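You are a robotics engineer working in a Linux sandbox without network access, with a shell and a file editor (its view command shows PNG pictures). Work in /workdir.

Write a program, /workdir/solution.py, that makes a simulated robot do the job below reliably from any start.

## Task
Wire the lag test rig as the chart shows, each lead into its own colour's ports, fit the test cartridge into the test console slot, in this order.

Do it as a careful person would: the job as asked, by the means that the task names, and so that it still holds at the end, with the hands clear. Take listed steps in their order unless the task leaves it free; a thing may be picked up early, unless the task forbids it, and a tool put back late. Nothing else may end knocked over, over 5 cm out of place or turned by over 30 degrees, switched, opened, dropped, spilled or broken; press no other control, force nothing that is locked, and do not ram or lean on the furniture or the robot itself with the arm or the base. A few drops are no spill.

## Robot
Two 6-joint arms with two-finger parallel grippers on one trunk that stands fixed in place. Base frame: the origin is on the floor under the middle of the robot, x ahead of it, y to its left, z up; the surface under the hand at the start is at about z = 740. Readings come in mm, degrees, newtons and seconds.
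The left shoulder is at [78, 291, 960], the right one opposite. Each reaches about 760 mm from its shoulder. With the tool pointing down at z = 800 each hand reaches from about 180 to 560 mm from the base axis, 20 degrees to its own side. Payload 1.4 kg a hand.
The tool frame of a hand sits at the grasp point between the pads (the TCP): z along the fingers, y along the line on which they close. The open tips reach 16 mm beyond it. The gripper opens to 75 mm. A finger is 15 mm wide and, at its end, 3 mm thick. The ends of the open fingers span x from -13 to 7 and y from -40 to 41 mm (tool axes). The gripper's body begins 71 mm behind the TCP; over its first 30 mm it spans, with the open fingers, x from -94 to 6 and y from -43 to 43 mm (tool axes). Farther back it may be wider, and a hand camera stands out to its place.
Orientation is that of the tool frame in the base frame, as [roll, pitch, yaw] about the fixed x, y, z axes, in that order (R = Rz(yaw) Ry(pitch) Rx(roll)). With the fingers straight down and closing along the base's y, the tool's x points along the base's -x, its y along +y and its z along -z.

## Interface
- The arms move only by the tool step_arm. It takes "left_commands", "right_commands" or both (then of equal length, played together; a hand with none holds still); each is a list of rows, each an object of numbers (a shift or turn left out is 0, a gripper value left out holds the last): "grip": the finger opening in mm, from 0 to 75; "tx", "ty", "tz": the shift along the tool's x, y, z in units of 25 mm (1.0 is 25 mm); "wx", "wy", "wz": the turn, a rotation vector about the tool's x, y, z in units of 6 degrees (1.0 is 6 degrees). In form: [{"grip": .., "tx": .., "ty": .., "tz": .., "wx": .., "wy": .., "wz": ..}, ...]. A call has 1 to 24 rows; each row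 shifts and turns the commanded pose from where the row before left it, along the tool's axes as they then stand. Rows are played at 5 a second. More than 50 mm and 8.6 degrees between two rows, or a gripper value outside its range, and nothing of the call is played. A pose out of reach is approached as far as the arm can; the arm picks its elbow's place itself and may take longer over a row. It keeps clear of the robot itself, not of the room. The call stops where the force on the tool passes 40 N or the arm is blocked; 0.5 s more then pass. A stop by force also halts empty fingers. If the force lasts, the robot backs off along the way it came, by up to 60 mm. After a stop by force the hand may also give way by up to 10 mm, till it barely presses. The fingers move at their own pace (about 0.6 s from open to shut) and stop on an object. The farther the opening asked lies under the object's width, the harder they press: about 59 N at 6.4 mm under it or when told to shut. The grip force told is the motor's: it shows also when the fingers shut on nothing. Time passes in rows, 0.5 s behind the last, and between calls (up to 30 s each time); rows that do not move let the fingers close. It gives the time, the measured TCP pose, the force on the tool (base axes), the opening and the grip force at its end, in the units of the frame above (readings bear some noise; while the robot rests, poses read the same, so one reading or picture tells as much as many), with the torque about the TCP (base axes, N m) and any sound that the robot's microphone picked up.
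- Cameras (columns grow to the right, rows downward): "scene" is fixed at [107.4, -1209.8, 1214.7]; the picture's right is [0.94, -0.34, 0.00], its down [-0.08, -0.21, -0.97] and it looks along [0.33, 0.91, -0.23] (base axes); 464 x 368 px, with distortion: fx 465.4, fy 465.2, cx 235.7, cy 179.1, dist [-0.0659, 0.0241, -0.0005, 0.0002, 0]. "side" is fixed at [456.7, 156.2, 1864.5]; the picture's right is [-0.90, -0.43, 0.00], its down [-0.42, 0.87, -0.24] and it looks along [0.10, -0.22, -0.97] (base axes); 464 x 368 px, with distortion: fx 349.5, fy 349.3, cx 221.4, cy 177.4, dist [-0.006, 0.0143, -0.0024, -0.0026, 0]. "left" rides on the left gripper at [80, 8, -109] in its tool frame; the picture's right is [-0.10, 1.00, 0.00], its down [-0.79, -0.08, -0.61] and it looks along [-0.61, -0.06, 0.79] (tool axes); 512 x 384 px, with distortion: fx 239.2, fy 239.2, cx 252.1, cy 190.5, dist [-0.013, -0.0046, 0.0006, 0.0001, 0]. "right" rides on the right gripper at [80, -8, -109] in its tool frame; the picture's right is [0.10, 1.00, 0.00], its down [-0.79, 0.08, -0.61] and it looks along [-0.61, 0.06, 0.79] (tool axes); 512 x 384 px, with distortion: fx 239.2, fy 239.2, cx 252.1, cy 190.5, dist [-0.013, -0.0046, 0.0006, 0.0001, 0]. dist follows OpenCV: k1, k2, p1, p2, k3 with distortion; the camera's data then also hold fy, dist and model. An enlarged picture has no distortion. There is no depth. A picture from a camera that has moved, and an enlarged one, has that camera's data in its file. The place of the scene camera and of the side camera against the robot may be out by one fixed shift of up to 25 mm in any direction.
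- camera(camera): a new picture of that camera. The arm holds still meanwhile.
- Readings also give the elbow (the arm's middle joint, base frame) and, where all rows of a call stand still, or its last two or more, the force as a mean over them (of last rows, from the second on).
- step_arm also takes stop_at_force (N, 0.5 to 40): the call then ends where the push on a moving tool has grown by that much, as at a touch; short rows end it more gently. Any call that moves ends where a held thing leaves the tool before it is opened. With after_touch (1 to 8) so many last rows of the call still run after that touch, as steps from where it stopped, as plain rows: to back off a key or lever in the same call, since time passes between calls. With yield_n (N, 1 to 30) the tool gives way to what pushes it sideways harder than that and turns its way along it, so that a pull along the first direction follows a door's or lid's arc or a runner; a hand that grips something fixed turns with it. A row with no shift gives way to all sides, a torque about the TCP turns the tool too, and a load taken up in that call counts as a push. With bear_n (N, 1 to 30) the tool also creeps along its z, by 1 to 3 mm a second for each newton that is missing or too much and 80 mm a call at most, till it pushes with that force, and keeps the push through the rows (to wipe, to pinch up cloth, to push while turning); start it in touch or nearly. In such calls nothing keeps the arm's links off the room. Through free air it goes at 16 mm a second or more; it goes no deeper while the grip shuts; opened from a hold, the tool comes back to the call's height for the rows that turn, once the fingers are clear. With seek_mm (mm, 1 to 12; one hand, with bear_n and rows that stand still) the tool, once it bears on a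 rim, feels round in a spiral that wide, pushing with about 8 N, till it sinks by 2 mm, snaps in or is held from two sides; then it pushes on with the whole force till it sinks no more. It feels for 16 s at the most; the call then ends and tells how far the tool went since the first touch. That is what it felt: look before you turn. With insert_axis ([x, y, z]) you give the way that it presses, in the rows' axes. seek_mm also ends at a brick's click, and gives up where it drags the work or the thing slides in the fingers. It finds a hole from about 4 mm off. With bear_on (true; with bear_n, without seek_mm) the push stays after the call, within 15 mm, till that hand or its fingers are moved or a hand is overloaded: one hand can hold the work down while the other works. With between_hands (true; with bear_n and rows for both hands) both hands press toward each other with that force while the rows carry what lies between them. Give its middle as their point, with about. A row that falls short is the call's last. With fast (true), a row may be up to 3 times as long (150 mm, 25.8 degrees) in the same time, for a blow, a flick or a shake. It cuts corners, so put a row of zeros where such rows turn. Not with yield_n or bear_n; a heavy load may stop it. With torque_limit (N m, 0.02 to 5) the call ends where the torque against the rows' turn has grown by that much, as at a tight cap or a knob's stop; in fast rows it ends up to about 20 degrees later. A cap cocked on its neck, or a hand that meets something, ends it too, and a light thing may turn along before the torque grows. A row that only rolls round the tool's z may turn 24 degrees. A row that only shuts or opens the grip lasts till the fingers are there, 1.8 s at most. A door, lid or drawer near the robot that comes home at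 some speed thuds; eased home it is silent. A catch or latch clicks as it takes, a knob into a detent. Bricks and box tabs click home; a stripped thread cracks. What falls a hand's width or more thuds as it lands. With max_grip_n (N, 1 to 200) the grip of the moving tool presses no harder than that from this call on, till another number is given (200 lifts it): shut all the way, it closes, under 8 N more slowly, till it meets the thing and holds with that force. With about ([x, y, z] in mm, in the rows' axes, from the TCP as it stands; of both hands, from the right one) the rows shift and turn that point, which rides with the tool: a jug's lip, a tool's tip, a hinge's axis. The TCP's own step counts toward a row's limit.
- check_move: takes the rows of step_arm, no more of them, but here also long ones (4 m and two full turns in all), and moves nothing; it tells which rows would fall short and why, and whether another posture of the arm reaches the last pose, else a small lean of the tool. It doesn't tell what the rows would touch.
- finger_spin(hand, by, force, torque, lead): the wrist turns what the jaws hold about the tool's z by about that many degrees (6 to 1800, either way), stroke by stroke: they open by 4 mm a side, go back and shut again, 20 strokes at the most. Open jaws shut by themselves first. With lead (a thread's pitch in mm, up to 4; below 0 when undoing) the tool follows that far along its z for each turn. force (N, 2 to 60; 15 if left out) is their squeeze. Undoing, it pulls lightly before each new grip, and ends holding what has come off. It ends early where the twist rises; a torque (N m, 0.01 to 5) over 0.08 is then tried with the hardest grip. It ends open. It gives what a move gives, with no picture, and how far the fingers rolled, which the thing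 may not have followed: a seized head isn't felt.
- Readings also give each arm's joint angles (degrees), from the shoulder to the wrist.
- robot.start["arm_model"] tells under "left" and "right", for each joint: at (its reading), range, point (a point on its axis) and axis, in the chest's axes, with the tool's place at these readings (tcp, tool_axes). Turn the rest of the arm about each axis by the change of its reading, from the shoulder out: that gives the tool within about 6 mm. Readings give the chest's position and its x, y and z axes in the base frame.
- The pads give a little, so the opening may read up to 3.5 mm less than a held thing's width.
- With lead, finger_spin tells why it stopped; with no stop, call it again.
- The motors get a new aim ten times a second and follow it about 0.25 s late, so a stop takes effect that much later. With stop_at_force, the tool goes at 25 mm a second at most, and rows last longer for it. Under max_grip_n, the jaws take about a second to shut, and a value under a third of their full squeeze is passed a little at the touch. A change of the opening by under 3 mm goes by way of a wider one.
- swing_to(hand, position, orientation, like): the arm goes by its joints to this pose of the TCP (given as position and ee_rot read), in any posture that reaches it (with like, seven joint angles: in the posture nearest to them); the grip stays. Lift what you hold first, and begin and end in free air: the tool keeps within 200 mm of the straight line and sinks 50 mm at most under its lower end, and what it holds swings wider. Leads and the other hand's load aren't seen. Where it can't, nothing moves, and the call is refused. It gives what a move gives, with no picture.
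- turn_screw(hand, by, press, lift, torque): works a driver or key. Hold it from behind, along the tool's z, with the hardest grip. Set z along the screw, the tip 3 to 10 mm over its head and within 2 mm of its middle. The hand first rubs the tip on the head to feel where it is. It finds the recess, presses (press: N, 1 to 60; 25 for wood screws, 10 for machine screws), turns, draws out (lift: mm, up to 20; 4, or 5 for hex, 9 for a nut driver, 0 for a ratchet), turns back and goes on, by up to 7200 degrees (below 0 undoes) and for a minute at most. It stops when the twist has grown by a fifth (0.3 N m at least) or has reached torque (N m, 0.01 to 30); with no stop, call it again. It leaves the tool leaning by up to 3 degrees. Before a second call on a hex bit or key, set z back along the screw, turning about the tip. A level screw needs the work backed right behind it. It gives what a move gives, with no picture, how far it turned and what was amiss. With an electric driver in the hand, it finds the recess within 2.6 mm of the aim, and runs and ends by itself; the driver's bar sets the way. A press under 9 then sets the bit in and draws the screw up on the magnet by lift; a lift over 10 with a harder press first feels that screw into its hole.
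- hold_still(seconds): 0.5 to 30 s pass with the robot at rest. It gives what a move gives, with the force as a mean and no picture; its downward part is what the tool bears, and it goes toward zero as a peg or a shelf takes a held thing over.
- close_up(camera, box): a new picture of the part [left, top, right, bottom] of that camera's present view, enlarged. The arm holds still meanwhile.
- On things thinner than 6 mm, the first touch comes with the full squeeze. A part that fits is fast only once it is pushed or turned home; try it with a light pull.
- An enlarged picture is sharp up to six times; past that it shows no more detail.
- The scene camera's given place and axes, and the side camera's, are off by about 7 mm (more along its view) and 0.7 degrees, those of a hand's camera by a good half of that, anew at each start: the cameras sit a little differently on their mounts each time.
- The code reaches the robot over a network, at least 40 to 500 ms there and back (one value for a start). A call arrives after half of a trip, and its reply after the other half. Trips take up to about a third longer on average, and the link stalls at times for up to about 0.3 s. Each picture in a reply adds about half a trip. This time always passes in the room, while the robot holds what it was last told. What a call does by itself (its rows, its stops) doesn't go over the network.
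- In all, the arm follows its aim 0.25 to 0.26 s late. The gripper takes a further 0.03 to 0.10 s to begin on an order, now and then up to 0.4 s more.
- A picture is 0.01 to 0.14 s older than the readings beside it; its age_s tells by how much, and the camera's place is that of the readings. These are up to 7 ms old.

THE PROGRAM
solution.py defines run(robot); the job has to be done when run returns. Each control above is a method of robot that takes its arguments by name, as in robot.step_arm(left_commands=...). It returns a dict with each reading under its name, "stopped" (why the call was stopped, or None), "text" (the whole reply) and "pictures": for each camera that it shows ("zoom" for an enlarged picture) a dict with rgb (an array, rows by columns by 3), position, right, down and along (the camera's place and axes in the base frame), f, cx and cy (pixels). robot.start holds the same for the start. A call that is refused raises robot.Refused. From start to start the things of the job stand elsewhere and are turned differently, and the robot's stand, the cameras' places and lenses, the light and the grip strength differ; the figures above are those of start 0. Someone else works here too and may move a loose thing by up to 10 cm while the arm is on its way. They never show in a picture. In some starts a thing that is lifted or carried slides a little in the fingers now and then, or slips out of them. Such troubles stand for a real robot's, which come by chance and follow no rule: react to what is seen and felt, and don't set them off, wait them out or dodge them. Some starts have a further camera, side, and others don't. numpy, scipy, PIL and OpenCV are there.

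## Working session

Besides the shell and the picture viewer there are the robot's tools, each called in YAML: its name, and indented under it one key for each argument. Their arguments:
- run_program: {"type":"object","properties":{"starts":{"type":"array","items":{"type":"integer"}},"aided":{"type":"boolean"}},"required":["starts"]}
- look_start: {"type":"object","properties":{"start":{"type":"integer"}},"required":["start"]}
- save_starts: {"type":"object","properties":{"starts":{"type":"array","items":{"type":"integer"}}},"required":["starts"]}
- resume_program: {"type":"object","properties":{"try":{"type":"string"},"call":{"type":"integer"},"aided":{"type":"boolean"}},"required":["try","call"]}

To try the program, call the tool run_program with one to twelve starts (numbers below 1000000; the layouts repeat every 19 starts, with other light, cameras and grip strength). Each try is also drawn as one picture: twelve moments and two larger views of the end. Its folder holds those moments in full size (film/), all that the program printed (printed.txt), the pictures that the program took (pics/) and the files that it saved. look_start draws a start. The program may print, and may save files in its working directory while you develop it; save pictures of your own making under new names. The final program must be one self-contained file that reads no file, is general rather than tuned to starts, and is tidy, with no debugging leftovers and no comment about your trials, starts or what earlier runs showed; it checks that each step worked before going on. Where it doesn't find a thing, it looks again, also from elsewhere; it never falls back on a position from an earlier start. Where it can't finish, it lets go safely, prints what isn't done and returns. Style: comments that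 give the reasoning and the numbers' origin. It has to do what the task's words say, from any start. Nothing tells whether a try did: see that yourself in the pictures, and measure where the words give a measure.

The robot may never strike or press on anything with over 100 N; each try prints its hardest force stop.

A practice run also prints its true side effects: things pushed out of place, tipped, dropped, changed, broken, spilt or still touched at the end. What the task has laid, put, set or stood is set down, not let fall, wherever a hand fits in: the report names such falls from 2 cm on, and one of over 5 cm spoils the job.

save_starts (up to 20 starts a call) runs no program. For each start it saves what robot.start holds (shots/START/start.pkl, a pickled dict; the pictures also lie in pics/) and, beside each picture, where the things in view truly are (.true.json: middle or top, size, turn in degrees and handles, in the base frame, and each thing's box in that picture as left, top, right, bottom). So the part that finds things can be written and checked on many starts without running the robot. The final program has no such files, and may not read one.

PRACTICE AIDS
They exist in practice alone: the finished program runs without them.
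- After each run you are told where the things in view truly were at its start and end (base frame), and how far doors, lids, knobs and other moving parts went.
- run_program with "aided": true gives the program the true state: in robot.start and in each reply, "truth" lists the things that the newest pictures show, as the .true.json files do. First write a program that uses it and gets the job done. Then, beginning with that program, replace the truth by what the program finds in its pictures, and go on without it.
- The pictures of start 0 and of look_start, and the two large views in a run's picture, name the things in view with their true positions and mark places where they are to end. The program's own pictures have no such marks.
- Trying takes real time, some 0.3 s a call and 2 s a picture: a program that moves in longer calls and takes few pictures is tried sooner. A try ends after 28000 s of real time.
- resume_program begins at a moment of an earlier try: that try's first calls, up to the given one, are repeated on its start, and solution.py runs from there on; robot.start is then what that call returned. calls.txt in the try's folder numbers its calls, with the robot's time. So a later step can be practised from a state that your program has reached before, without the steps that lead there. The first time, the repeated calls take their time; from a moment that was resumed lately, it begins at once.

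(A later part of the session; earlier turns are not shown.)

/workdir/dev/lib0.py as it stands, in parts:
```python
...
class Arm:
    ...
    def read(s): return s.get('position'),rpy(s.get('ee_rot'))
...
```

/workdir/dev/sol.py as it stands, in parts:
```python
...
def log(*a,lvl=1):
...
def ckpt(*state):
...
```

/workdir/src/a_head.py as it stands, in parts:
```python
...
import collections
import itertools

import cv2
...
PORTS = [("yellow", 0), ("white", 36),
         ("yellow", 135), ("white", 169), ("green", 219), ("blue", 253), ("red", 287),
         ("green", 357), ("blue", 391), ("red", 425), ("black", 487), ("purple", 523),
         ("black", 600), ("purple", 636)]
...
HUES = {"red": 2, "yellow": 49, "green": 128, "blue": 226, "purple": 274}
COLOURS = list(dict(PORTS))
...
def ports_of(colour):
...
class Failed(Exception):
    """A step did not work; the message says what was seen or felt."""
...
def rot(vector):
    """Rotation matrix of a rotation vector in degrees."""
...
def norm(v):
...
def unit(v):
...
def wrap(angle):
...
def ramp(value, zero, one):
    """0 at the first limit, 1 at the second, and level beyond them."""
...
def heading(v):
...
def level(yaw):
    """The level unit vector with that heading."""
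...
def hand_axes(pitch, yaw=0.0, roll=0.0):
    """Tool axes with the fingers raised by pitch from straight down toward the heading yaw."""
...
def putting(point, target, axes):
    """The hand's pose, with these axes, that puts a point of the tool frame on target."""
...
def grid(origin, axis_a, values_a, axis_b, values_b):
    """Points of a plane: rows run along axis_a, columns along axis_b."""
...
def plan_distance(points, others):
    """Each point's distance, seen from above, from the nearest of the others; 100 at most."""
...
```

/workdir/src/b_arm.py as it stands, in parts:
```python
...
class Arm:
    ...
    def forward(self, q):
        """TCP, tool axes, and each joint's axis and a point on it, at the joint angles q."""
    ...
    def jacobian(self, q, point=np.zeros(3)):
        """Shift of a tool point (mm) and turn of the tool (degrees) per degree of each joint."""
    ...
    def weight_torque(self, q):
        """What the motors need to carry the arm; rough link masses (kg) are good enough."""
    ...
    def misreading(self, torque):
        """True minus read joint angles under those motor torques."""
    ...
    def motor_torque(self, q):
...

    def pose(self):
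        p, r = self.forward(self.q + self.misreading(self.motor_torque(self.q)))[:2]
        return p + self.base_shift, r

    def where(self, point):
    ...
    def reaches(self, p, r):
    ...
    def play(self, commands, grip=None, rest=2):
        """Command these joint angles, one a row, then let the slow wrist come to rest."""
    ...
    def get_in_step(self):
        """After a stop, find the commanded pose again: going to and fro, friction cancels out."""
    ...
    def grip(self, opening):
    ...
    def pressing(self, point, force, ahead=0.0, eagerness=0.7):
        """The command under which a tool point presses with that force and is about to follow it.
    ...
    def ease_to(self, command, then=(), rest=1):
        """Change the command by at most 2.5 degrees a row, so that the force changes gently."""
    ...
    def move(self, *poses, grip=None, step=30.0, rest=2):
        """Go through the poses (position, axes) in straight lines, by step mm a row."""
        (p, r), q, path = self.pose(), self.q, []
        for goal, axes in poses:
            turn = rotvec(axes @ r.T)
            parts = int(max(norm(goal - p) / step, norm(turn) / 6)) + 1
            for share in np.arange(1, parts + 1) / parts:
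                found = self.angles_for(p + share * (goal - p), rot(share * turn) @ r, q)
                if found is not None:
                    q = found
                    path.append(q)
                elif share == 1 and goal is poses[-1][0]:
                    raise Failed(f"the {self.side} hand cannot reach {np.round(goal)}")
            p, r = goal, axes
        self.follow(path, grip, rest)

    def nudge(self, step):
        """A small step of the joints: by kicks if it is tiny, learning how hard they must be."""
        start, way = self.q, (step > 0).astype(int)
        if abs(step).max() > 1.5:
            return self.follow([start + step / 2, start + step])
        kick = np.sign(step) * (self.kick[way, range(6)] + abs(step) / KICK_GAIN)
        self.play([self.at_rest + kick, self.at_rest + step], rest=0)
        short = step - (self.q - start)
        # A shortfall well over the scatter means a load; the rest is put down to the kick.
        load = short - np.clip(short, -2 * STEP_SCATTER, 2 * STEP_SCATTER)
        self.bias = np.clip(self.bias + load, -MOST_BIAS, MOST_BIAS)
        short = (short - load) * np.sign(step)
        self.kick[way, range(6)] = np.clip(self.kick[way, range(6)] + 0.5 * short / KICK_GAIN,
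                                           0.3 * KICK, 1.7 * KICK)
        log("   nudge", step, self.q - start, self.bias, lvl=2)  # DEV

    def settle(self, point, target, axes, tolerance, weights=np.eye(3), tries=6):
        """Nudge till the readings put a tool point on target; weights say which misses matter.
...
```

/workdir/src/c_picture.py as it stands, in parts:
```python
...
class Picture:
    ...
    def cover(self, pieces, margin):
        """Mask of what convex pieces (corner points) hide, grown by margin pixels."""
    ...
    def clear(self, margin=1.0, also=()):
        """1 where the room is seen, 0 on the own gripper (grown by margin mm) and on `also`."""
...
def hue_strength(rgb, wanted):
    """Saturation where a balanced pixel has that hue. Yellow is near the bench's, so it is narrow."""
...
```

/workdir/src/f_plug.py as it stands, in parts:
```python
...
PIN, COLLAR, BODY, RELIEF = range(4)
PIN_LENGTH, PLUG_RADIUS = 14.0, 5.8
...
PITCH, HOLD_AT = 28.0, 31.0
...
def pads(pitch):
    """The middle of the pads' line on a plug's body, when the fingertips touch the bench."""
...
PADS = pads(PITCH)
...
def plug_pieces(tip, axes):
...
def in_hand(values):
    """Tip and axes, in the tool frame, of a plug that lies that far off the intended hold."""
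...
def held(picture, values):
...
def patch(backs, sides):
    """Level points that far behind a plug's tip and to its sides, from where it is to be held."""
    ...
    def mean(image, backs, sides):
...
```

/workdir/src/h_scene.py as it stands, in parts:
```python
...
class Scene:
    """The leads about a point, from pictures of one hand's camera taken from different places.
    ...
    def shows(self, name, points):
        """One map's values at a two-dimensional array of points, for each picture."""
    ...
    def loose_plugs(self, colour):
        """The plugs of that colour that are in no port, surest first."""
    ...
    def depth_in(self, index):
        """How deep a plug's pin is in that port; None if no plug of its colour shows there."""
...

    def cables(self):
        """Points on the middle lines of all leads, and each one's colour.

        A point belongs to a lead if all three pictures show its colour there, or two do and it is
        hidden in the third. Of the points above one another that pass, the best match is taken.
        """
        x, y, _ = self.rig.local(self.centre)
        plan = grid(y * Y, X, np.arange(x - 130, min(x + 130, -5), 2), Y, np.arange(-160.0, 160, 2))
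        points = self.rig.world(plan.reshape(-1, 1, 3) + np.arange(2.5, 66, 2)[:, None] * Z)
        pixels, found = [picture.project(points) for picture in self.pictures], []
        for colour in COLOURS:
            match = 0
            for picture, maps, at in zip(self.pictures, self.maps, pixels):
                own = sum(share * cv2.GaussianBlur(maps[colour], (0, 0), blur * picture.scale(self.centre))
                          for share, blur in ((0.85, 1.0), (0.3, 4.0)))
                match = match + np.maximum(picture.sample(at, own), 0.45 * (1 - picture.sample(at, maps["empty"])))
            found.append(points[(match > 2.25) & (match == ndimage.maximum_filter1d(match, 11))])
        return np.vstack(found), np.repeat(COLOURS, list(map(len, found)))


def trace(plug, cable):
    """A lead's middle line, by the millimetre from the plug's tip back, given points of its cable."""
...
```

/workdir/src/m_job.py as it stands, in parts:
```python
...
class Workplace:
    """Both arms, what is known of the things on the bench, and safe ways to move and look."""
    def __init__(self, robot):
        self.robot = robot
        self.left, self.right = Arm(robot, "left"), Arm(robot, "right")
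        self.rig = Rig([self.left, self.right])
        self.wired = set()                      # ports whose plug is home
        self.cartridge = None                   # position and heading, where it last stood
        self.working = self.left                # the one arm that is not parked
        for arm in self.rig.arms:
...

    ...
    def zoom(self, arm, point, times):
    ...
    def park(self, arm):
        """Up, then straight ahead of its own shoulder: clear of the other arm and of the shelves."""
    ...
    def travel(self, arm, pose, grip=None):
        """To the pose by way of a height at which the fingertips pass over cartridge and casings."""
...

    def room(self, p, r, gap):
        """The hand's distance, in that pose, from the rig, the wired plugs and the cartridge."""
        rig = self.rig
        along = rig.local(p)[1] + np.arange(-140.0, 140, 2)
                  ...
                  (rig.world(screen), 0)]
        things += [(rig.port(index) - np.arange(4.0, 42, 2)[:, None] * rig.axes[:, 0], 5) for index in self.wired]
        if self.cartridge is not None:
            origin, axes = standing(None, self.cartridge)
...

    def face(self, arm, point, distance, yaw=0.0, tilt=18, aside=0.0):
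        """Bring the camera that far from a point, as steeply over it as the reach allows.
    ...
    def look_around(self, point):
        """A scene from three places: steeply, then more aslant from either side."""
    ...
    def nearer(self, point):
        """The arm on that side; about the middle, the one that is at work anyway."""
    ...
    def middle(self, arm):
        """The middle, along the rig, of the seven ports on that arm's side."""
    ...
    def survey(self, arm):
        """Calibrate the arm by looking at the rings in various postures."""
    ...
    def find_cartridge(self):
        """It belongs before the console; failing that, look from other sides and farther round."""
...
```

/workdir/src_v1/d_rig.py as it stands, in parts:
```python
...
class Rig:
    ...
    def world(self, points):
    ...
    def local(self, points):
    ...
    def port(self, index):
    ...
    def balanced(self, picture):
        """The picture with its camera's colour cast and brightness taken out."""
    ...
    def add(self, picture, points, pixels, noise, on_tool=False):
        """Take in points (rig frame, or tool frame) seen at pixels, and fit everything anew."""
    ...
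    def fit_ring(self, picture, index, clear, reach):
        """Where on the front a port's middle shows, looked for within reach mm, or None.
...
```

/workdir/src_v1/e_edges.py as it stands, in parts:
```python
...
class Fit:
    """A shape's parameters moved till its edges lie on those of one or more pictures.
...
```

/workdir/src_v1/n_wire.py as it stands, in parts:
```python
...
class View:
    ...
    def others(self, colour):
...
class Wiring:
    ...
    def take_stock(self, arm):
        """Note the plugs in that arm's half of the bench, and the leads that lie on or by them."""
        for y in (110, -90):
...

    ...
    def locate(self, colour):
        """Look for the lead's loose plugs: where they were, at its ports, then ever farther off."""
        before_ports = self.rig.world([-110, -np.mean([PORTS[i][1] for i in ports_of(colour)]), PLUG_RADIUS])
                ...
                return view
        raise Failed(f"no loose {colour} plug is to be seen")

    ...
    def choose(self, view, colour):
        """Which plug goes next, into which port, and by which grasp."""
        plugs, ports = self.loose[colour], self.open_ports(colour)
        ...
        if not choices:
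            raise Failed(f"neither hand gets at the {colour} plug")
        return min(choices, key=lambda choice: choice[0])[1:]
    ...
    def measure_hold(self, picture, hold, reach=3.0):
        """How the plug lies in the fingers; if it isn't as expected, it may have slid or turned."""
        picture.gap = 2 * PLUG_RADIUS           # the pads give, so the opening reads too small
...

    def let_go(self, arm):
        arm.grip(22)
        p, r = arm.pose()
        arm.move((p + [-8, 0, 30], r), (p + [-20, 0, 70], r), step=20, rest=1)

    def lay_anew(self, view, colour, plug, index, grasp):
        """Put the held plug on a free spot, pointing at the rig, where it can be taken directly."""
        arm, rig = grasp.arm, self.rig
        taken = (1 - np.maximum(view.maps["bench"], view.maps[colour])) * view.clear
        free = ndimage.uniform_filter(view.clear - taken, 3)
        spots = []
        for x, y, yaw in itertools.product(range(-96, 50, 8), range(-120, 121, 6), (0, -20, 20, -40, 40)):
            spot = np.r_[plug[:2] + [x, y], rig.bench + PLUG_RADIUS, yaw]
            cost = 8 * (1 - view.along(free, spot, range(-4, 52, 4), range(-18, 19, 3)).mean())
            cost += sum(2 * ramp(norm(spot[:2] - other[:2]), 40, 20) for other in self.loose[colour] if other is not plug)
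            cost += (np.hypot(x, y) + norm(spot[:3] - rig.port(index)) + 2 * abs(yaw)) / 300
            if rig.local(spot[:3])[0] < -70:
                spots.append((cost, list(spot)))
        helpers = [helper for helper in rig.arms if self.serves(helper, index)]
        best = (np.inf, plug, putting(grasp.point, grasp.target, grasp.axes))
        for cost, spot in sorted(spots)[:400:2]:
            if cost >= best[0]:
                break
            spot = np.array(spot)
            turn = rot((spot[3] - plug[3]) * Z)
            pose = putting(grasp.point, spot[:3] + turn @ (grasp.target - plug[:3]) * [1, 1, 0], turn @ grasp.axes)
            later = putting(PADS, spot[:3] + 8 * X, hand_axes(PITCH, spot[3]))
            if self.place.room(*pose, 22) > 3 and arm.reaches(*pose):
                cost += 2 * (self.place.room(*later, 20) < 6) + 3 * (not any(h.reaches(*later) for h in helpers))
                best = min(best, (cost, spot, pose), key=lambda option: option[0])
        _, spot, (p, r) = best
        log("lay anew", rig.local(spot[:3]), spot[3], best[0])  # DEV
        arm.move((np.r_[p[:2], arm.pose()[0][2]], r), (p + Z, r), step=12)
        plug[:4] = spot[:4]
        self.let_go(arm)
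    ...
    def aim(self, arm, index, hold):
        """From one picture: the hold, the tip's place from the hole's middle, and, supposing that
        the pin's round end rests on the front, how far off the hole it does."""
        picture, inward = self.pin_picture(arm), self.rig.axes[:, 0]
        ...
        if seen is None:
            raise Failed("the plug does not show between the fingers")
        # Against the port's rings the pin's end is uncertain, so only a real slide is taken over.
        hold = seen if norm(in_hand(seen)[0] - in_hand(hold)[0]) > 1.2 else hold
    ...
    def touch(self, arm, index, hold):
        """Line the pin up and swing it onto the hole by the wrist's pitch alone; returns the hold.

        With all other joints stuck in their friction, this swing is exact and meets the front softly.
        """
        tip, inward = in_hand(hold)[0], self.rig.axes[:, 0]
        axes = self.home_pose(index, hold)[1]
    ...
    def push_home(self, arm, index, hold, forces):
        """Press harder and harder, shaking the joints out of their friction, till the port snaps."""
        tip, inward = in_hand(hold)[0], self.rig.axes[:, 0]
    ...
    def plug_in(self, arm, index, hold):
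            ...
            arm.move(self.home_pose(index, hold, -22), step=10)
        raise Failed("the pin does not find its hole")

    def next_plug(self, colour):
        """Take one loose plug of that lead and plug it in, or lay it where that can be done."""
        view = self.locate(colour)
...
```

```bash
cd /workdir && cat > src/n_grasp.py <<'E'
# ------------------------------------------------------------------------------ planning a grasp
CABLE_RADIUS = 2.5
# back: how far behind the pin's tip; point (tool frame) goes on target; entry: where the shut
# fingers go down first, to part the raised cables; direct: the plug can be put in from this hold.
Grasp = collections.namedtuple("Grasp", "cost arm back point target axes opening entry direct")


def worst(values):
    """The third largest value, so that a stray point or two don't count."""
    return np.sort(np.r_[0, 0, 0, values])[-3]


class LeadEnd:
    """One plug with the first stretch of its cable, and everything else that lies around it."""

    def __init__(self, place, scene, colour, plug):
        self.place, self.rig, self.colour, self.plug = place, place.rig, colour, plug
        points, colours = scene.cables
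        self.line = trace(plug, points[colours == colour])
        distance, back = cKDTree(self.line * [1, 1, 0.5]).query(points * [1, 1, 0.5])
        own = (distance < np.where(back < 52, 7.5, 4)) & ((colours == colour) | (back < 19) & (distance < 4.5))
        self.others, self.colours = points[~own], colours[~own]
        for index in place.plugged:
            if norm(self.rig.port(index) - self.line[7]) > 12:
                self.others = np.vstack([self.others, place.plugged_line(index)])
                self.colours = np.r_[self.colours, [PORTS[index][0]] * len(place.plugged_line(index))]

    def top(self, points, within):
        """The height of the highest other cable near these points, or the bench's."""
        return self.rig.bench + worst(self.others[plan_distance(self.others, points) < within, 2] - self.rig.bench)

    def crowding(self, target, yaw, pitch, top, opening):
        """What other cables cost a grasp of something whose top is that far over target, and its entry.

        Low ones must lie outside the open fingers. Raised ones can be pushed aside, the less easily
        the nearer they are to their ports.
        """
        ahead, aside, up = ((self.others - target) @ rot(yaw * Z)).T
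        height, (rear, front) = up + PLUG_RADIUS, np.tan(np.radians([pitch, 41 - pitch]))
        swept = (height > 0.5) & (ahead > -8 - rear * height) & (ahead < 11 + front * height) & (abs(aside) < 45)
        outside = opening / 2 + 3 + 0.15 * height + CABLE_RADIUS
        cost, high = 3 * worst(ramp(outside - abs(aside), -2, 3)[swept & (up < top + 3.5)]), swept & (up >= top + 3.5)
        if not worst((outside + 3 - abs(aside))[high]):
            return cost, None
        entries, aside = np.arange(-26, 27, 2.0)[:, None], aside[high]
        pushed = np.maximum(outside[high] - np.sign(aside - entries) * aside, 0)
        stiffness = 1 + 4 * ramp(self.rig.local(self.others[high])[:, 0], -70, -35)
        costs = [3 * worst(ramp(abs(aside - entry), 10, 4.5)) + worst(push * stiffness) / 50 + abs(entry[0]) / 200
                 for entry, push in zip(entries, pushed)]
        entry = entries[np.argmin(costs)] * level(yaw + 90) + (top + 1.5 + PLUG_RADIUS) * Z
        return cost + min(costs), target + entry

    def winding(self, back, index):
        """The cost of carrying the plug over a wired cable that it passes under close behind the fingers."""
        distance, along = cKDTree(self.line[:, :2]).query(self.others[:, :2])
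        over = (distance < 3) & (along > back) & (self.others[:, 2] > self.line[along, 2] + 2)
        costs = []
        for point, colour, at in zip(self.others[over], self.colours[over], along[over]):
            ports = [self.rig.port(i) for i in ports_of(colour) if i in self.place.plugged]
            if ports:
                across = np.cross(Z, min(ports, key=lambda port: norm(port - point)) - point)
                sides = (np.array([self.line[back], self.rig.port(index)]) - point) @ unit(across)
                costs.append(ramp(-sides[0] * np.sign(sides[1]), -2, 4) * ramp(at - back, 110, 30))
        return 1.5 * worst(costs)

    def grasps(self, index, backs, postures):
        """The grasps at those places behind the tip, for either arm, with what they cost so far."""
        able = {arm: self.place.serves(arm, index) for arm in self.rig.arms}
        for back in backs:
            spot, yaw = self.line[back], heading(self.line[back - 6] - self.line[back + 6])
            radius = np.interp(back - 7, [37.4, 41.5, 51.4], [PLUG_RADIUS, 4.3, CABLE_RADIUS])
            base = self.winding(back, index) + 0.012 * abs(back - HOLD_AT)
            for (left, right), (pitch, turn, extra) in itertools.product([(4, 4), (1.7, 4), (4, 1.7), (2, 2)], postures):
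                target = np.r_[spot[:2], max(spot[2], self.rig.bench + PLUG_RADIUS)] + (left - right) / 2 * level(yaw + 90)
                opening, fits = 2 * radius + left + right, not extra and 29 <= back <= 40
                pitch += fits * np.clip(self.plug[4] - np.clip(self.plug[4], -2, 2), -25, 12)
                cost, entry = self.crowding(target, yaw + turn, pitch, spot[2] + radius - target[2], opening)
                cost += base + extra + 0.06 * (8 - left - right)
                for arm in self.rig.arms:
                    direct, far = fits and able[arm], arm is not self.place.nearer(self.rig.port(index))
                    yield Grasp(cost + 0.9 * (not direct) + 0.1 * far, arm, back, pads(pitch), target,
                                hand_axes(pitch, yaw + turn), opening, entry, direct)

    def best_grasp(self, index, backs=(31, 34, 29, 37, 40, 24, 46, 60, 70, 80, 90, 100),
                   postures=((PITCH, 0, 0), (10, 0, 0.1), (40, 0, 0.2), (PITCH, 180, 0.3), (5, 180, 0.3))):
        """The cheapest grasp that is in reach and leaves the hand room; None if there is none."""
        best, reached = None, {}
        for grasp in sorted(self.grasps(index, backs, postures), key=lambda grasp: grasp.cost):
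            if best and best.cost <= grasp.cost:
                break
            p, r = putting(grasp.point, grasp.target, grasp.axes)
            key = (grasp.arm, grasp.back, r.tobytes())
            if key not in reached:
                reached[key] = grasp.arm.reaches(p + 6 * X - 3 * Z, r) and self.place.room(p, r, 10) > 3
            room = self.place.room(p, r, grasp.opening) if reached[key] else 0
            if room > 3:
                grasp = grasp._replace(cost=grasp.cost + 0.6 * ramp(room, 10, 3))
                best = grasp if not best or grasp.cost < best.cost else best
        return best

    def way_out(self, grasp):
        """The level shift that draws the part ahead of the fingers out from under other leads."""
        front, start = self.line[:grasp.back - 8:3], grasp.target if grasp.entry is None else grasp.entry
        above = self.others[self.others[:, 2] > front[:, 2].mean() + 2]
        shifts = grid(0 * X, -X, np.arange(0.0, 90, 6), Y, np.arange(-54.0, 55, 6)).reshape(-1, 3)
        shifts = shifts @ rot(heading(self.line[0] - self.line[grasp.back + 10]) * Z).T
        paths = start + (grasp.target + shifts - start)[:, None] * np.linspace(0, 1, 16)[:, None]
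        covered = ramp(plan_distance(front + shifts[:, None], above), 10, 5).max(1)
        hit = ramp(plan_distance(paths, self.others[self.others[:, 2] > grasp.target[2] - 2]), 8, 3).max(1)
        near_fronts = ramp(self.rig.local(front[0] + shifts)[:, 0], -14, -4) + (shifts[:, 0] > 1)
        return shifts[(norm(shifts) / 60 + 2.5 * covered + 1.5 * hit + 3 * near_fronts).argmin()]

    def free_spot(self, index, grasp):
        """Where to lay the plug so that it can be taken directly, and the hand's pose for that."""
        rig, plug, spots = self.rig, self.plug, []
        other_ports = np.array([-at for other, (_, at) in enumerate(PORTS) if other != index])
        wired_end = [-PORTS[other][1] for other in ports_of(self.colour) if other in self.place.plugged]
        for x, y, share in itertools.product(range(-150, -75, 10), range(-126, 127, 7), (0, 0.5, 1)):
            y += rig.local(plug[:3])[1]
            spot = np.r_[rig.world([x, y, PLUG_RADIUS]), share * wrap(plug[3])]
            cost = (norm(spot[:3] - plug[:3]) + norm(spot[:3] - rig.port(index)) + 2 * abs(spot[3])) / 250
            cost += ramp(abs(other_ports - y).min(), 30, 10) * ramp(x, -120, -70) + 9 * (y > 10)
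            # Close beside its wired end, the stiff cable pushes a plug forward again.
            spots.append((cost + sum(ramp(abs(y - end), 150, 50) for end in wired_end), spot))
        bodies = np.array([spot[:3] + patch(range(0, 61, 6), [0]) @ rot(spot[3] * Z).T for _, spot in spots])
        crowded = 2.5 * ramp(plan_distance(bodies, self.others).min(1), 24, 6)
        helpers, options = [arm for arm in rig.arms if self.place.serves(arm, index)], []
        for cost, spot in sorted(((cost + more, spot) for (cost, spot), more in zip(spots, crowded)), key=lambda s: s[0]):
            if options and cost >= min(option[0] for option in options):
                break
            turn = rot((spot[3] - plug[3]) * Z)
            pose = putting(grasp.point, spot[:3] + turn @ (grasp.target - plug[:3]) * [1, 1, 0], turn @ grasp.axes)
            later = putting(PADS, spot[:3] + 15 * X, hand_axes(PITCH, spot[3]))
            if grasp.arm.reaches(*pose) and self.place.room(*pose, 22) > 8:
                options.append((cost + 3 * (not any(arm.reaches(*later) for arm in helpers)), spot, pose))
        if not options:
            raise Failed(f"there is no room to lay the {self.colour} plug")
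        return min(options, key=lambda option: option[0])[1:]


E
git mv 2>/dev/null; rm src/n_wire.py; cat > src/p_wire.py <<'E'
# --------------------------------------------------------------------------------------- wiring
WIGGLE, NOD = np.array([0, 0, 0, 0, 2.5, 0]), np.array([0, 0.8, 0, 0, 0, 0])     # about friction's size
LIGHT_TOUCH = np.array([0, 0, 0, -2.2, 0, 0])   # the wrist's pitch alone then presses with 1 N
MOST_LEAD = 138.0           # a command 150 mm from the hand stops the arm as blocked
HOME = 11.5                 # a pin is 14 mm deep when home, and 9.5 at most before the port's catch


class Wiring:
    def __init__(self, place):
        self.place, self.rig = place, place.rig
        self.loose = {colour: [] for colour in COLOURS}     # where the loose plugs were last seen
        self.covers = collections.Counter()                 # (upper, lower): a loose lead on another
        self.made_way = set()                               # ports before which room has been made

    # ---- finding
    def open_ports(self, colour):
        return [index for index in ports_of(colour) if index not in self.place.plugged]

    def take_stock(self, arm):
        """Note the plugs in that arm's half of the bench, and the leads that lie on or by them."""
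        for y in (110, -90):
            point = self.rig.world([-125, self.place.middle(arm) + arm.sign * y, 0])
            self.place.face(arm, point, 320)
            scene = Scene(self.rig, point, [self.place.zoom(arm, point, 2)])
            for colour in COLOURS:
                for plug in scene.loose_plugs(colour)[:2]:
                    if len(self.loose[colour]) < 2 and all(norm(plug[:2] - known[:2]) > 12 for known in self.loose[colour]):
                        self.loose[colour].append(plug)
                        near = plug[:3] + patch(range(0, 42, 2), range(-14, 15)) @ rot(plug[3] * Z).T
                        for other in set(COLOURS) - {colour}:
                            self.covers[other, colour] += 10 * scene.shows(other, near[None]).mean()

    def pairs(self, colour):
        """The lead's loose plugs, each with its port: the left one goes left, so as not to twist it."""
        plugs, ports = self.loose[colour], self.open_ports(colour)
        if len(plugs) == 2:
            left = rot(90 * Z) @ (level(plugs[0][3]) + level(plugs[1][3]) + 0.5 * X)
            return list(zip(sorted(plugs, key=lambda plug: -plug[:3] @ left), ports))
        return [(plug, min(ports, key=lambda index: norm(self.rig.port(index) - plug[:3]))) for plug in plugs if ports]

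    def order(self):
        """The order of leads in which the wired ones are least in the way of the rest."""
        def hinders(first, later):
            # A wired lead is a U, 185 mm deep, whose bend stays near where it lay.
            ends = np.array([-PORTS[index][1] for index in ports_of(first)])
            bends = [self.rig.local(plug[:3] - 160 * level(plug[3]))[1] for plug in self.loose[first]]
            bend = np.clip(np.mean(bends + [ends.mean()]), ends[1] - 20, ends[0] + 20)
            xs, cost = np.linspace(-185, 0, 60), self.covers[later, first]
            for end, (plug, index) in itertools.product(ends, self.pairs(later)):
                ys = end + (bend - end) * ramp(xs, -40, -185) ** 1.6
                at, tail = (self.rig.local(plug[:3] - back * level(plug[3])) for back in (0, 90))
                cost += (1 + ramp(at[0], -110, -50)) / (1 + (np.hypot(xs - at[0], ys - at[1]).min() / 20) ** 3)
                # Worst is a plug that has to be carried over a cable that its own passes under.
                sides = np.array([point[1] - np.interp(point[0], xs, ys) for point in (at, tail)])
                sides *= np.sign(-PORTS[index][1] - end)
                cost += 3 * ramp(sides[0], 10, -10) * ramp(sides[1], -20, 10) * ramp(at[0], -190, -160)
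            return cost

        cost = {pair: hinders(*pair) for pair in itertools.permutations(COLOURS, 2)}
        return min(itertools.permutations(COLOURS),
                   key=lambda order: sum(map(cost.get, itertools.combinations(order, 2))))

    def locate(self, colour):
        """Look for the lead's loose plugs: where they were, at its ports, then ever farther off."""
        before_ports = self.rig.world([-100, -np.mean([PORTS[i][1] for i in ports_of(colour)]), PLUG_RADIUS])
        known, count = self.loose[colour], len(self.open_ports(colour))
        points = [np.r_[np.mean(known, 0)[:2], before_ports[2]]] if known else []
        for point in points + [before_ports + [x, y, 0] for x, y in [(20, 0), (-110, 0), (-30, -150), (-30, 150)]]:
            for _ in range(2):
                point = self.rig.world(np.minimum(self.rig.local(point), [-60, 10, PLUG_RADIUS]))
                scene = self.place.look_around(point)
                plugs = scene.loose_plugs(colour)[:count]
                if not plugs or norm(np.mean(plugs, 0)[:2] - point[:2]) < 70:
                    break
                point = np.mean(plugs, 0)[:3]
            if plugs:
                # A plug that is hidden just now is taken to lie where it did.
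                known = sorted(known, key=lambda old: -norm(old[:3] - plugs[0][:3]))
                self.loose[colour] = (plugs + known * (len(known) == 2))[:count]
                return [LeadEnd(self.place, scene, colour, plug) for plug in plugs]
        raise Failed(f"no loose {colour} plug is to be seen")

    def choose(self, colour):
        """Which plug goes next, into which port, and by which grasp."""
        ends, choices = self.locate(colour), []
        pairs = self.pairs(colour)
        for end, (k, (plug, index)) in itertools.product(ends, enumerate(pairs)):
            grasp = end.best_grasp(index) if plug is end.plug else None
            if grasp:
                # The other plug stays put only if this one goes away from it; else it is pushed to the fronts.
                apart = (1 - 2 * k) * (self.rig.port(index) - pairs[k - 1][0][:3])[1]
                choices.append((grasp.cost + 1.5 * ramp(apart, 150, -20), end, index, grasp))
        if not choices:
            raise Failed(f"neither hand gets at the {colour} plug")
        return min(choices, key=lambda choice: choice[0])[1:]

    # ---- picking up and laying down
    def lower(self, grasp, target):
        """Line the fingers up over the target, then go straight down."""
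        arm, point = grasp.arm, grasp.point
        weights = np.diag([0.5, 1, 0.15]) @ rot((90 - heading(grasp.axes[:, 1])) * Z)
        arm.settle(point, np.r_[target[:2], arm.where(point)[2]], grasp.axes, 1.0, weights, 4)
        arm.shift((target - arm.where(point)) * Z, step=6, rest=3)
        log("down", weights @ (arm.where(point) - target) / [0.5, 1, 0.15])  # DEV

    def pick(self, end, grasp):
        arm, point, axes, plug = grasp.arm, grasp.point, grasp.axes, end.plug
        log("PLUG", end.colour, arm.side, self.rig.local(plug[:3]), plug[3:], "cost", grasp.cost, grasp.direct, grasp.back, grasp.opening, None if grasp.entry is None else (grasp.entry - grasp.target) @ axes[:, 1])  # DEV
        height = max(grasp.target[2] + 20, end.top(grasp.target[None], 45) + 15)
        self.place.travel(arm, putting(point, np.r_[grasp.target[:2], height], axes), grip=grasp.opening)
        # A last look from close by: is it still there, and how far to the side?
        picture = self.place.zoom(arm, plug[:3], 4)
        fit = Fit([(picture, picture.clear(1))], lying, plug_outline, plug, [3, 3, 2, 5, 4], 4)
        shift = (fit.values[:3] - plug[:3]) @ rot(plug[3] * Z)
        log("hover", shift, fit.values[3] - plug[3], fit.share(), len(fit.parts))  # DEV
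        if len(fit.parts) > 60 and (fit.share() < 0.35 or norm(shift) > 8):
            raise Failed(f"the {end.colour} plug no longer shows where it lay")
        aside = shift[1] * level(plug[3] + 90) * (fit.share() > 0.5)
        if grasp.entry is not None:
            arm.move(putting(point, np.r_[grasp.entry[:2], height] + aside, axes), grip=1, step=8)
            self.lower(grasp, grasp.entry + aside)
            arm.move(putting(point, np.r_[grasp.target[:2], grasp.entry[2]] + aside, axes), step=5, rest=1)
            arm.grip(grasp.opening)
            self.place.zoom(arm, grasp.target, 3)  # DEV
        self.lower(grasp, grasp.target + aside - Z)
        arm.grip(0)
        log("closed", arm.gap)  # DEV
        if arm.gap < 0.8:
            raise Failed(f"the fingers shut beside the {end.colour} plug")

    def lift(self, end, grasp, goal):
        """Draw the plug out from under other leads, and raise it over all that lies on its way."""
        way_out = end.way_out(grasp)
        top = end.top(np.linspace(grasp.target, goal, 12), 45)
        rise = np.clip(top + 22, self.rig.bench + 36, self.rig.bench + 80) - grasp.target[2]
        log("lift", way_out, rise)  # DEV
        grasp.arm.shift(4 * Z, way_out + 5 * Z, way_out + max(rise, 8) * Z, step=12)

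    def lay_anew(self, end, index, grasp):
        """Put the lifted plug on a free spot, from where it can be taken directly."""
        spot, (p, r) = end.free_spot(index, grasp)
        log("lay anew", self.rig.local(spot[:3]), spot[3])  # DEV
        grasp.arm.move((np.r_[p[:2], grasp.arm.pose()[0][2]], r), (p + Z, r), step=14)
        end.plug[:4] = spot
        self.place.let_go(grasp.arm)

    def make_way(self, colour):
        """Lay back the other leads' plugs that lie right before this lead's ports."""
        for index, other in itertools.product(self.open_ports(colour), COLOURS):
            def in_the_way(plug):
                return norm((plug[:2] - self.rig.port(index)[:2]) / [85, 26]) < 1

            if other != colour and (index, other) not in self.made_way and any(map(in_the_way, self.loose[other])):
                self.made_way.add((index, other))
                log("MAKE WAY", index, other)  # DEV
                for end in [end for end in self.locate(other) if in_the_way(end.plug)][:1]:
                    goal = next(port for plug, port in self.pairs(other) if plug is end.plug)
                    grasp = end.best_grasp(goal)
                    if grasp:
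                        self.pick(end, grasp)
                        self.lift(end, grasp, grasp.target - 60 * X)
                        self.lay_anew(end, goal, grasp)

    # ---- the plug in the fingers
    def pin_picture(self, arm, hold):
        tip, axes = in_hand(hold)
        picture = self.place.zoom(arm, arm.where(tip - 8 * axes[:, 0]), 5)
        picture.gap = 2 * PLUG_RADIUS           # the pads give, so the opening reads too small
        return picture

    def measure_hold(self, picture, hold, reach=3.0):
        """How the plug lies in the fingers; if it isn't as expected, it may have slid or turned."""
        view = [(picture, picture.clear(0.4))]
        fit = Fit(view, held, plug_outline, hold, [4, 0.7, 3, 2, 8], reach)
        if fit.share() < 0.72:
            fit = max([fit] + [Fit(view, held, plug_outline, [hold[0] + x, 0, z, 0, rise], [4, 0.7, 3, 2, 8], 3)
                               for x in (-6, 0, 6) for z in (-3, 2) for rise in (-12, 0, 12)], key=Fit.share)
        log("hold", fit.values, fit.share(), fit.share(PIN))  # DEV
        return fit.values if fit.share() > 0.55 else None

    def snagged(self, picture, colour, hold):
        """Whether another lead shows across the held plug's body; it would be dragged and kinked."""
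        body = picture.cover(plug_pieces(*held(picture, hold))[BODY:], 0) * picture.clear(0.5) > 0
        rgb = cv2.GaussianBlur(self.rig.balanced(picture), (0, 0), 3)
        if colour in HUES:
            share = (hue_strength(rgb, HUES[colour])[body] < 0.12).mean()
        else:
            share = (np.max([hue_strength(rgb, hue)[body] for hue in HUES.values()], 0) > 0.35).mean()
        log("snag", share)  # DEV
        return share > 0.15

    # ---- plugging in
    def depth(self, arm, index, tip):
        return (arm.where(tip) - self.rig.port(index)) @ self.rig.axes[:, 0]

    def aim(self, arm, index, hold):
        """From one picture: the hold, the tip's place from the hole's middle, and, supposing that
        the pin's round end rests on the front, how far off the hole it does."""
        picture, inward = self.pin_picture(arm, hold), self.rig.axes[:, 0]
        seen = self.measure_hold(picture, hold, 1.5)
        if seen is None:
            raise Failed("the plug does not show between the fingers")
        # Against the port's rings the pin's end is uncertain, so only a real slide is taken over.
        hold = seen if norm(in_hand(seen)[0] - in_hand(hold)[0]) > 1.2 else hold
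        tip, axes = held(picture, hold)
        hole = self.rig.fit_ring(picture, index, picture.clear(0.3, plug_pieces(tip, axes)), 3.5)
        log("  noring" if hole is None else "  ring ok", lvl=2)  # DEV
        hole = self.rig.port(index) if hole is None else hole
        ray = tip - 1.6 * axes[:, 0] - picture.eye
        resting = picture.eye + ray * ((hole - picture.eye) @ inward - 1.6) / (ray @ inward)
        return hold, tip - hole, resting + 1.6 * inward - hole

    def touch(self, arm, index, hold):
        """Line the pin up and swing it onto the hole by the wrist's pitch alone; returns the hold.

        With all other joints stuck in their friction, this swing is exact and meets the front softly.
        It raises the plug's nose by 3 degrees, so the plug starts that much nose down.
        """
        tip, inward = in_hand(hold)[0], self.rig.axes[:, 0]
        axes = rot(3 * self.rig.axes[:, 1]) @ self.place.home_pose(index, hold)[1]
        lever = -arm.jacobian(arm.q, tip)[:3, 3]
        swing = unit(lever)
        start = -0.1 * inward - 7 * swing - 0.3 * Z
        arm.move(putting(tip, self.rig.port(index) + start, axes), step=7, rest=3)
        hold, offset, _ = self.aim(arm, index, hold)
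        tip = in_hand(hold)[0]
        hole = arm.where(tip) - offset
        arm.settle(tip, hole + start, arm.pose()[1], 0.8, np.eye(3) - 0.85 * np.outer(swing, swing), 6)
        angle = ((hole - arm.where(tip)) @ swing + 1) / norm(lever)
        step = LIGHT_TOUCH - angle * np.eye(6)[3]
        arm.play([arm.at_rest + share * step for share in (0.5, 0.75, 1)], rest=1)
        return hold

    def push_home(self, arm, index, tip):
        """Press harder and harder, shaking the joints out of their friction, till the port snaps."""
        arm.heard = ""
        for force in (8, 11, 13, 15, 17, 19, 21, 23):
            command = arm.pressing(tip, force * self.rig.axes[:, 0], 3, 1)
            excess = max(1, norm(arm.forward(command)[0] - arm.forward(arm.q)[0]) / MOST_LEAD)
            command = arm.q + (command - arm.q) / excess
            arm.ease_to(command, [command + NOD, command - np.roll(NOD, 1), command])
            log("push", force, (arm.where(tip) - self.rig.port(index)) @ self.rig.axes, arm.heard)  # DEV
            if "snap" in arm.heard or self.depth(arm, index, tip) < 2.5 or excess > 1.15:
                break
        depth = PIN_LENGTH if "snap" in arm.heard else min(self.depth(arm, index, tip), HOME - 1)
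        if depth > 5:
            self.place.plugged[index] = depth
            arm.ease_to(arm.at_rest)
            self.place.let_go(arm)

    def plug_in(self, arm, index, hold):
        before, axes = self.place.home_pose(index, hold, -18)
        arm.move((np.r_[before[:2], max(before[2], arm.pose()[0][2])], axes), step=20, rest=1)
        for _ in range(2):
            hold = self.touch(arm, index, hold)
            for _ in range(4):
                # The hole's chamfer takes the pin from 2 mm off; a sideways wiggle widens that.
                tip = in_hand(hold)[0]
                command = arm.pressing(tip, 4.5 * self.rig.axes[:, 0])
                arm.ease_to(command, [command + side * WIGGLE + nod * NOD for side in (1, -1) for nod in (0, 1)]
                            + [command])
                log("feel", (arm.where(tip) - self.rig.port(index)) @ self.rig.axes)  # DEV
                if self.depth(arm, index, tip) > 1:
                    self.push_home(arm, index, tip)
                if index in self.place.plugged:
                    return
                arm.ease_to(arm.at_rest + LIGHT_TOUCH)
                hold, offset, miss = self.aim(arm, index, hold)
                log("MISS", offset @ self.rig.axes, miss @ self.rig.axes)  # DEV
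                if norm(miss) > 6:
                    break
                # Slide the pin along the front, by elbow and wrist, till it drops into the hole.
                step = np.zeros(6)
                step[2:5] = np.linalg.lstsq(arm.jacobian(arm.q, in_hand(hold)[0])[:3, 2:5], -miss, rcond=0.05)[0]
                step *= abs(step) > [9, 9, 0.2, 0, 0.1, 9]
                command = arm.at_rest + LIGHT_TOUCH + np.sign(step) * [0, 0, 1.1, 0, 1.4, 0]
                arm.play([command + step / 2, command + step], rest=1)
            arm.ease_to(arm.at_rest - LIGHT_TOUCH)
            arm.move(self.place.home_pose(index, hold, -20), step=10)
        raise Failed("the pin does not find its hole")

    def next_plug(self, colour):
        """Take one loose plug of that lead and plug it in, or lay it where that can be done."""
        end, index, grasp = self.choose(colour)
        log("PORT", index)  # DEV
        arm, hold = grasp.arm, np.array([grasp.back - HOLD_AT, 0, 0, 0, 0])
        self.pick(end, grasp)
        self.lift(end, grasp, self.rig.port(index) - 40 * X)
        picture = self.pin_picture(arm, hold)
        hold = self.measure_hold(picture, hold) if grasp.direct else None
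        if hold is not None and self.snagged(picture, colour, hold):
            raise Failed("another lead has come up with the plug")
        if hold is None or not self.place.serves(arm, index, hold) or self.place.room(*self.place.home_pose(index, hold), 12) < 0.5:
            return self.lay_anew(end, index, grasp)
        self.plug_in(arm, index, hold)
        self.loose[colour] = [other for other in self.loose[colour] if other is not end.plug]

    def check(self, indices):
        """See which of these ports hold their plug, and push home any plug that sticks halfway."""
        scene = self.place.look_around(np.mean([self.rig.port(index) for index in indices], 0) - 45 * X)
        for index in indices:
            depth = scene.depth_in(index)
            log("CHECK", index, depth)  # DEV
            known = self.place.plugged.pop(index, PIN_LENGTH)
            if depth is not None:
                self.place.plugged[index] = min(depth, known) if depth < PIN_LENGTH - 0.7 else depth
        for index in indices:
            depth = self.place.plugged.get(index, HOME)
            if depth < HOME:
                # With the hand lying flatter the soft wrist has a shorter lever, and presses harder.
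                tip = self.rig.port(index) + depth * self.rig.axes[:, 0]
                end = LeadEnd(self.place, scene, PORTS[index][0], np.r_[tip - HOLD_AT * self.rig.axes[:, 0], self.rig.pose[3], 0])
                grasp = end.best_grasp(index, (31, 34), [(44, 0, 0)])
                if grasp:
                    self.pick(end, grasp)
                    p, r = grasp.arm.pose()
                    self.push_home(grasp.arm, index, (tip - p) @ r)

    def missing(self):
        return [index for index in range(len(PORTS)) if self.place.plugged.get(index, 0) < HOME]

    def wire_all(self):
        order = self.order()
        log("ORDER", order, [len(v) for v in self.loose.values()])  # DEV
        for _ in range(3):
            for colour in order:
                for _ in range(7):
                    if self.open_ports(colour):
                        ckpt(self, colour)  # DEV
                        self.place.attempt(self.make_way, colour)
                        self.place.attempt(self.next_plug, colour)
            for group in (range(10, 14), range(7, 10), range(4, 7), range(4)):
                ckpt(self, None)  # DEV
                self.place.attempt(self.check, group)
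            if not self.missing():
                return


E
python3 - <<'E'
p='/workdir/src/m_job.py';s=open(p).read()
s=s.replace("        self.wired = set()                      # ports whose plug is home\n","        self.plugged = {}                       # by port: how deep a plug's pin is in it\n")
s=s.replace("        things += [(rig.port(index) - np.arange(4.0, 42, 2)[:, None] * rig.axes[:, 0], 5) for index in self.wired]\n",
"        things += [(self.plugged_line(index), 5) for index in self.plugged]\n")
s=s.replace('''    def room(self, p, r, gap):''','''    def let_go(self, arm):
        arm.grip(arm.gap + 10)
        arm.shift([-6, 0, 30], [-16, 0, 70], step=20, rest=1)

    def attempt(self, step, *arguments):
        """Do a step. If it fails, say so, set down what is held unless it sticks in a port, and draw back."""
        try:
            return step(*arguments)
        except Failed as trouble:
            print(f"{step.__name__}{list(arguments)}: {trouble}")
            log("FAILED", arguments, trouble)  # DEV
        arm = self.working
        arm.ease_to(arm.at_rest)
        at = self.rig.local(arm.where(PADS))
        if 0.8 < arm.gap < 12.5 and at[0] < 4 - HOLD_AT:
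            back = -max(0, at[0] + 80) * X
            arm.shift(back, back + (PLUG_RADIUS + 2 - at[2]) * Z, step=10)
        if at[2] < 90:
            self.let_go(arm)
        if not arm.in_step:
            arm.get_in_step()

    def plugged_line(self, index):
        return self.rig.port(index) - np.arange(4.0, 54 - self.plugged[index], 1.5)[:, None] * self.rig.axes[:, 0]

    def home_pose(self, index, hold, depth=PIN_LENGTH):
        tip, axes = in_hand(hold)
        return putting(tip, self.rig.port(index) + depth * self.rig.axes[:, 0], self.rig.axes @ axes.T)

    def serves(self, arm, index, hold=np.zeros(5)):
        """Whether the arm reaches the port with 25 mm to spare, which it needs for pressing."""
        return arm.reaches(*self.home_pose(index, hold, PIN_LENGTH + 25))

    def room(self, p, r, gap):''')
open(p,'w').write(s)
p='/workdir/src/b_arm.py';s=open(p).read()
s=s.replace('''    def pose(self):
        p, r = self.forward(self.q + self.misreading(self.motor_torque(self.q)))[:2]
''','''    def pose(self, loaded=True):
        torque = self.motor_torque(self.q) if loaded else self.weight_torque(self.q)
        p, r = self.forward(self.q + self.misreading(torque))[:2]
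''')
s=s.replace("(p, r), q, path = self.pose(), self.q, []","(p, r), q, path = self.pose(loaded=False), self.q, []")
s=s.replace('''    def nudge(self, step):''','''    def shift(self, *offsets, **options):
        """Go to these offsets from here. Straight up or down, no sideways joint stirs."""
        p, r = self.pose(loaded=False)
        self.move(*((p + offset, r) for offset in offsets), **options)

    def nudge(self, step):''')
open(p,'w').write(s)
p='/workdir/src/h_scene.py';s=open(p).read()
s=s.replace("    def cables(self):","    @functools.cached_property\n    def cables(self):")
open(p,'w').write(s)
p='/workdir/src/a_head.py';s=open(p).read()
s=s.replace("import itertools\n","import functools\nimport itertools\n")
open(p,'w').write(s)
E
cat > src/z_run.py <<'E'
def run(robot):
    place = Workplace(robot)
    wiring = Wiring(place)
    for arm in (place.right, place.left):
        place.survey(arm)
        wiring.take_stock(arm)
    place.find_cartridge()
    wiring.wire_all()
    place.park(place.working)
    print("missing", wiring.missing())
E
python3 build.py; cat dev/t11.py | head -30
```

```text
from replay import *
import time
sol.LOG['lvl']=2
for d,ns in (('008_start1',(18,19,50)),('008_start15',(33,34,47))):
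    j,pics=calibrated(d);w=Wiring(j)
    for p in pics:
        if p.n in ns:
            t=time.time();print(p.n,j.spot_cartridge(p),time.time()-t);v=View(p,j.rig);sol.LOG['lvl']=1
            for c in COLOURS:
                w.loose[c]=w.plugs_in(v,c)
                if w.loose[c]:
                    t=time.time();plug,i,g=w.choose(v,c);print(c,len(w.loose[c]),i,g.arm.side,j.rig.local(plug[:3]),plug[3].round(),'cost',round(g.cost,2),g.direct,g.opening,(g.target-plug[:3])@rot(plug[3]*Z),round(time.time()-t,1))
    print([(int(w.serves(j.left,i)),int(w.serves(j.right,i))) for i in range(14)],j.room(*w.home_pose(3,np.zeros(5)),12),w.order())
```

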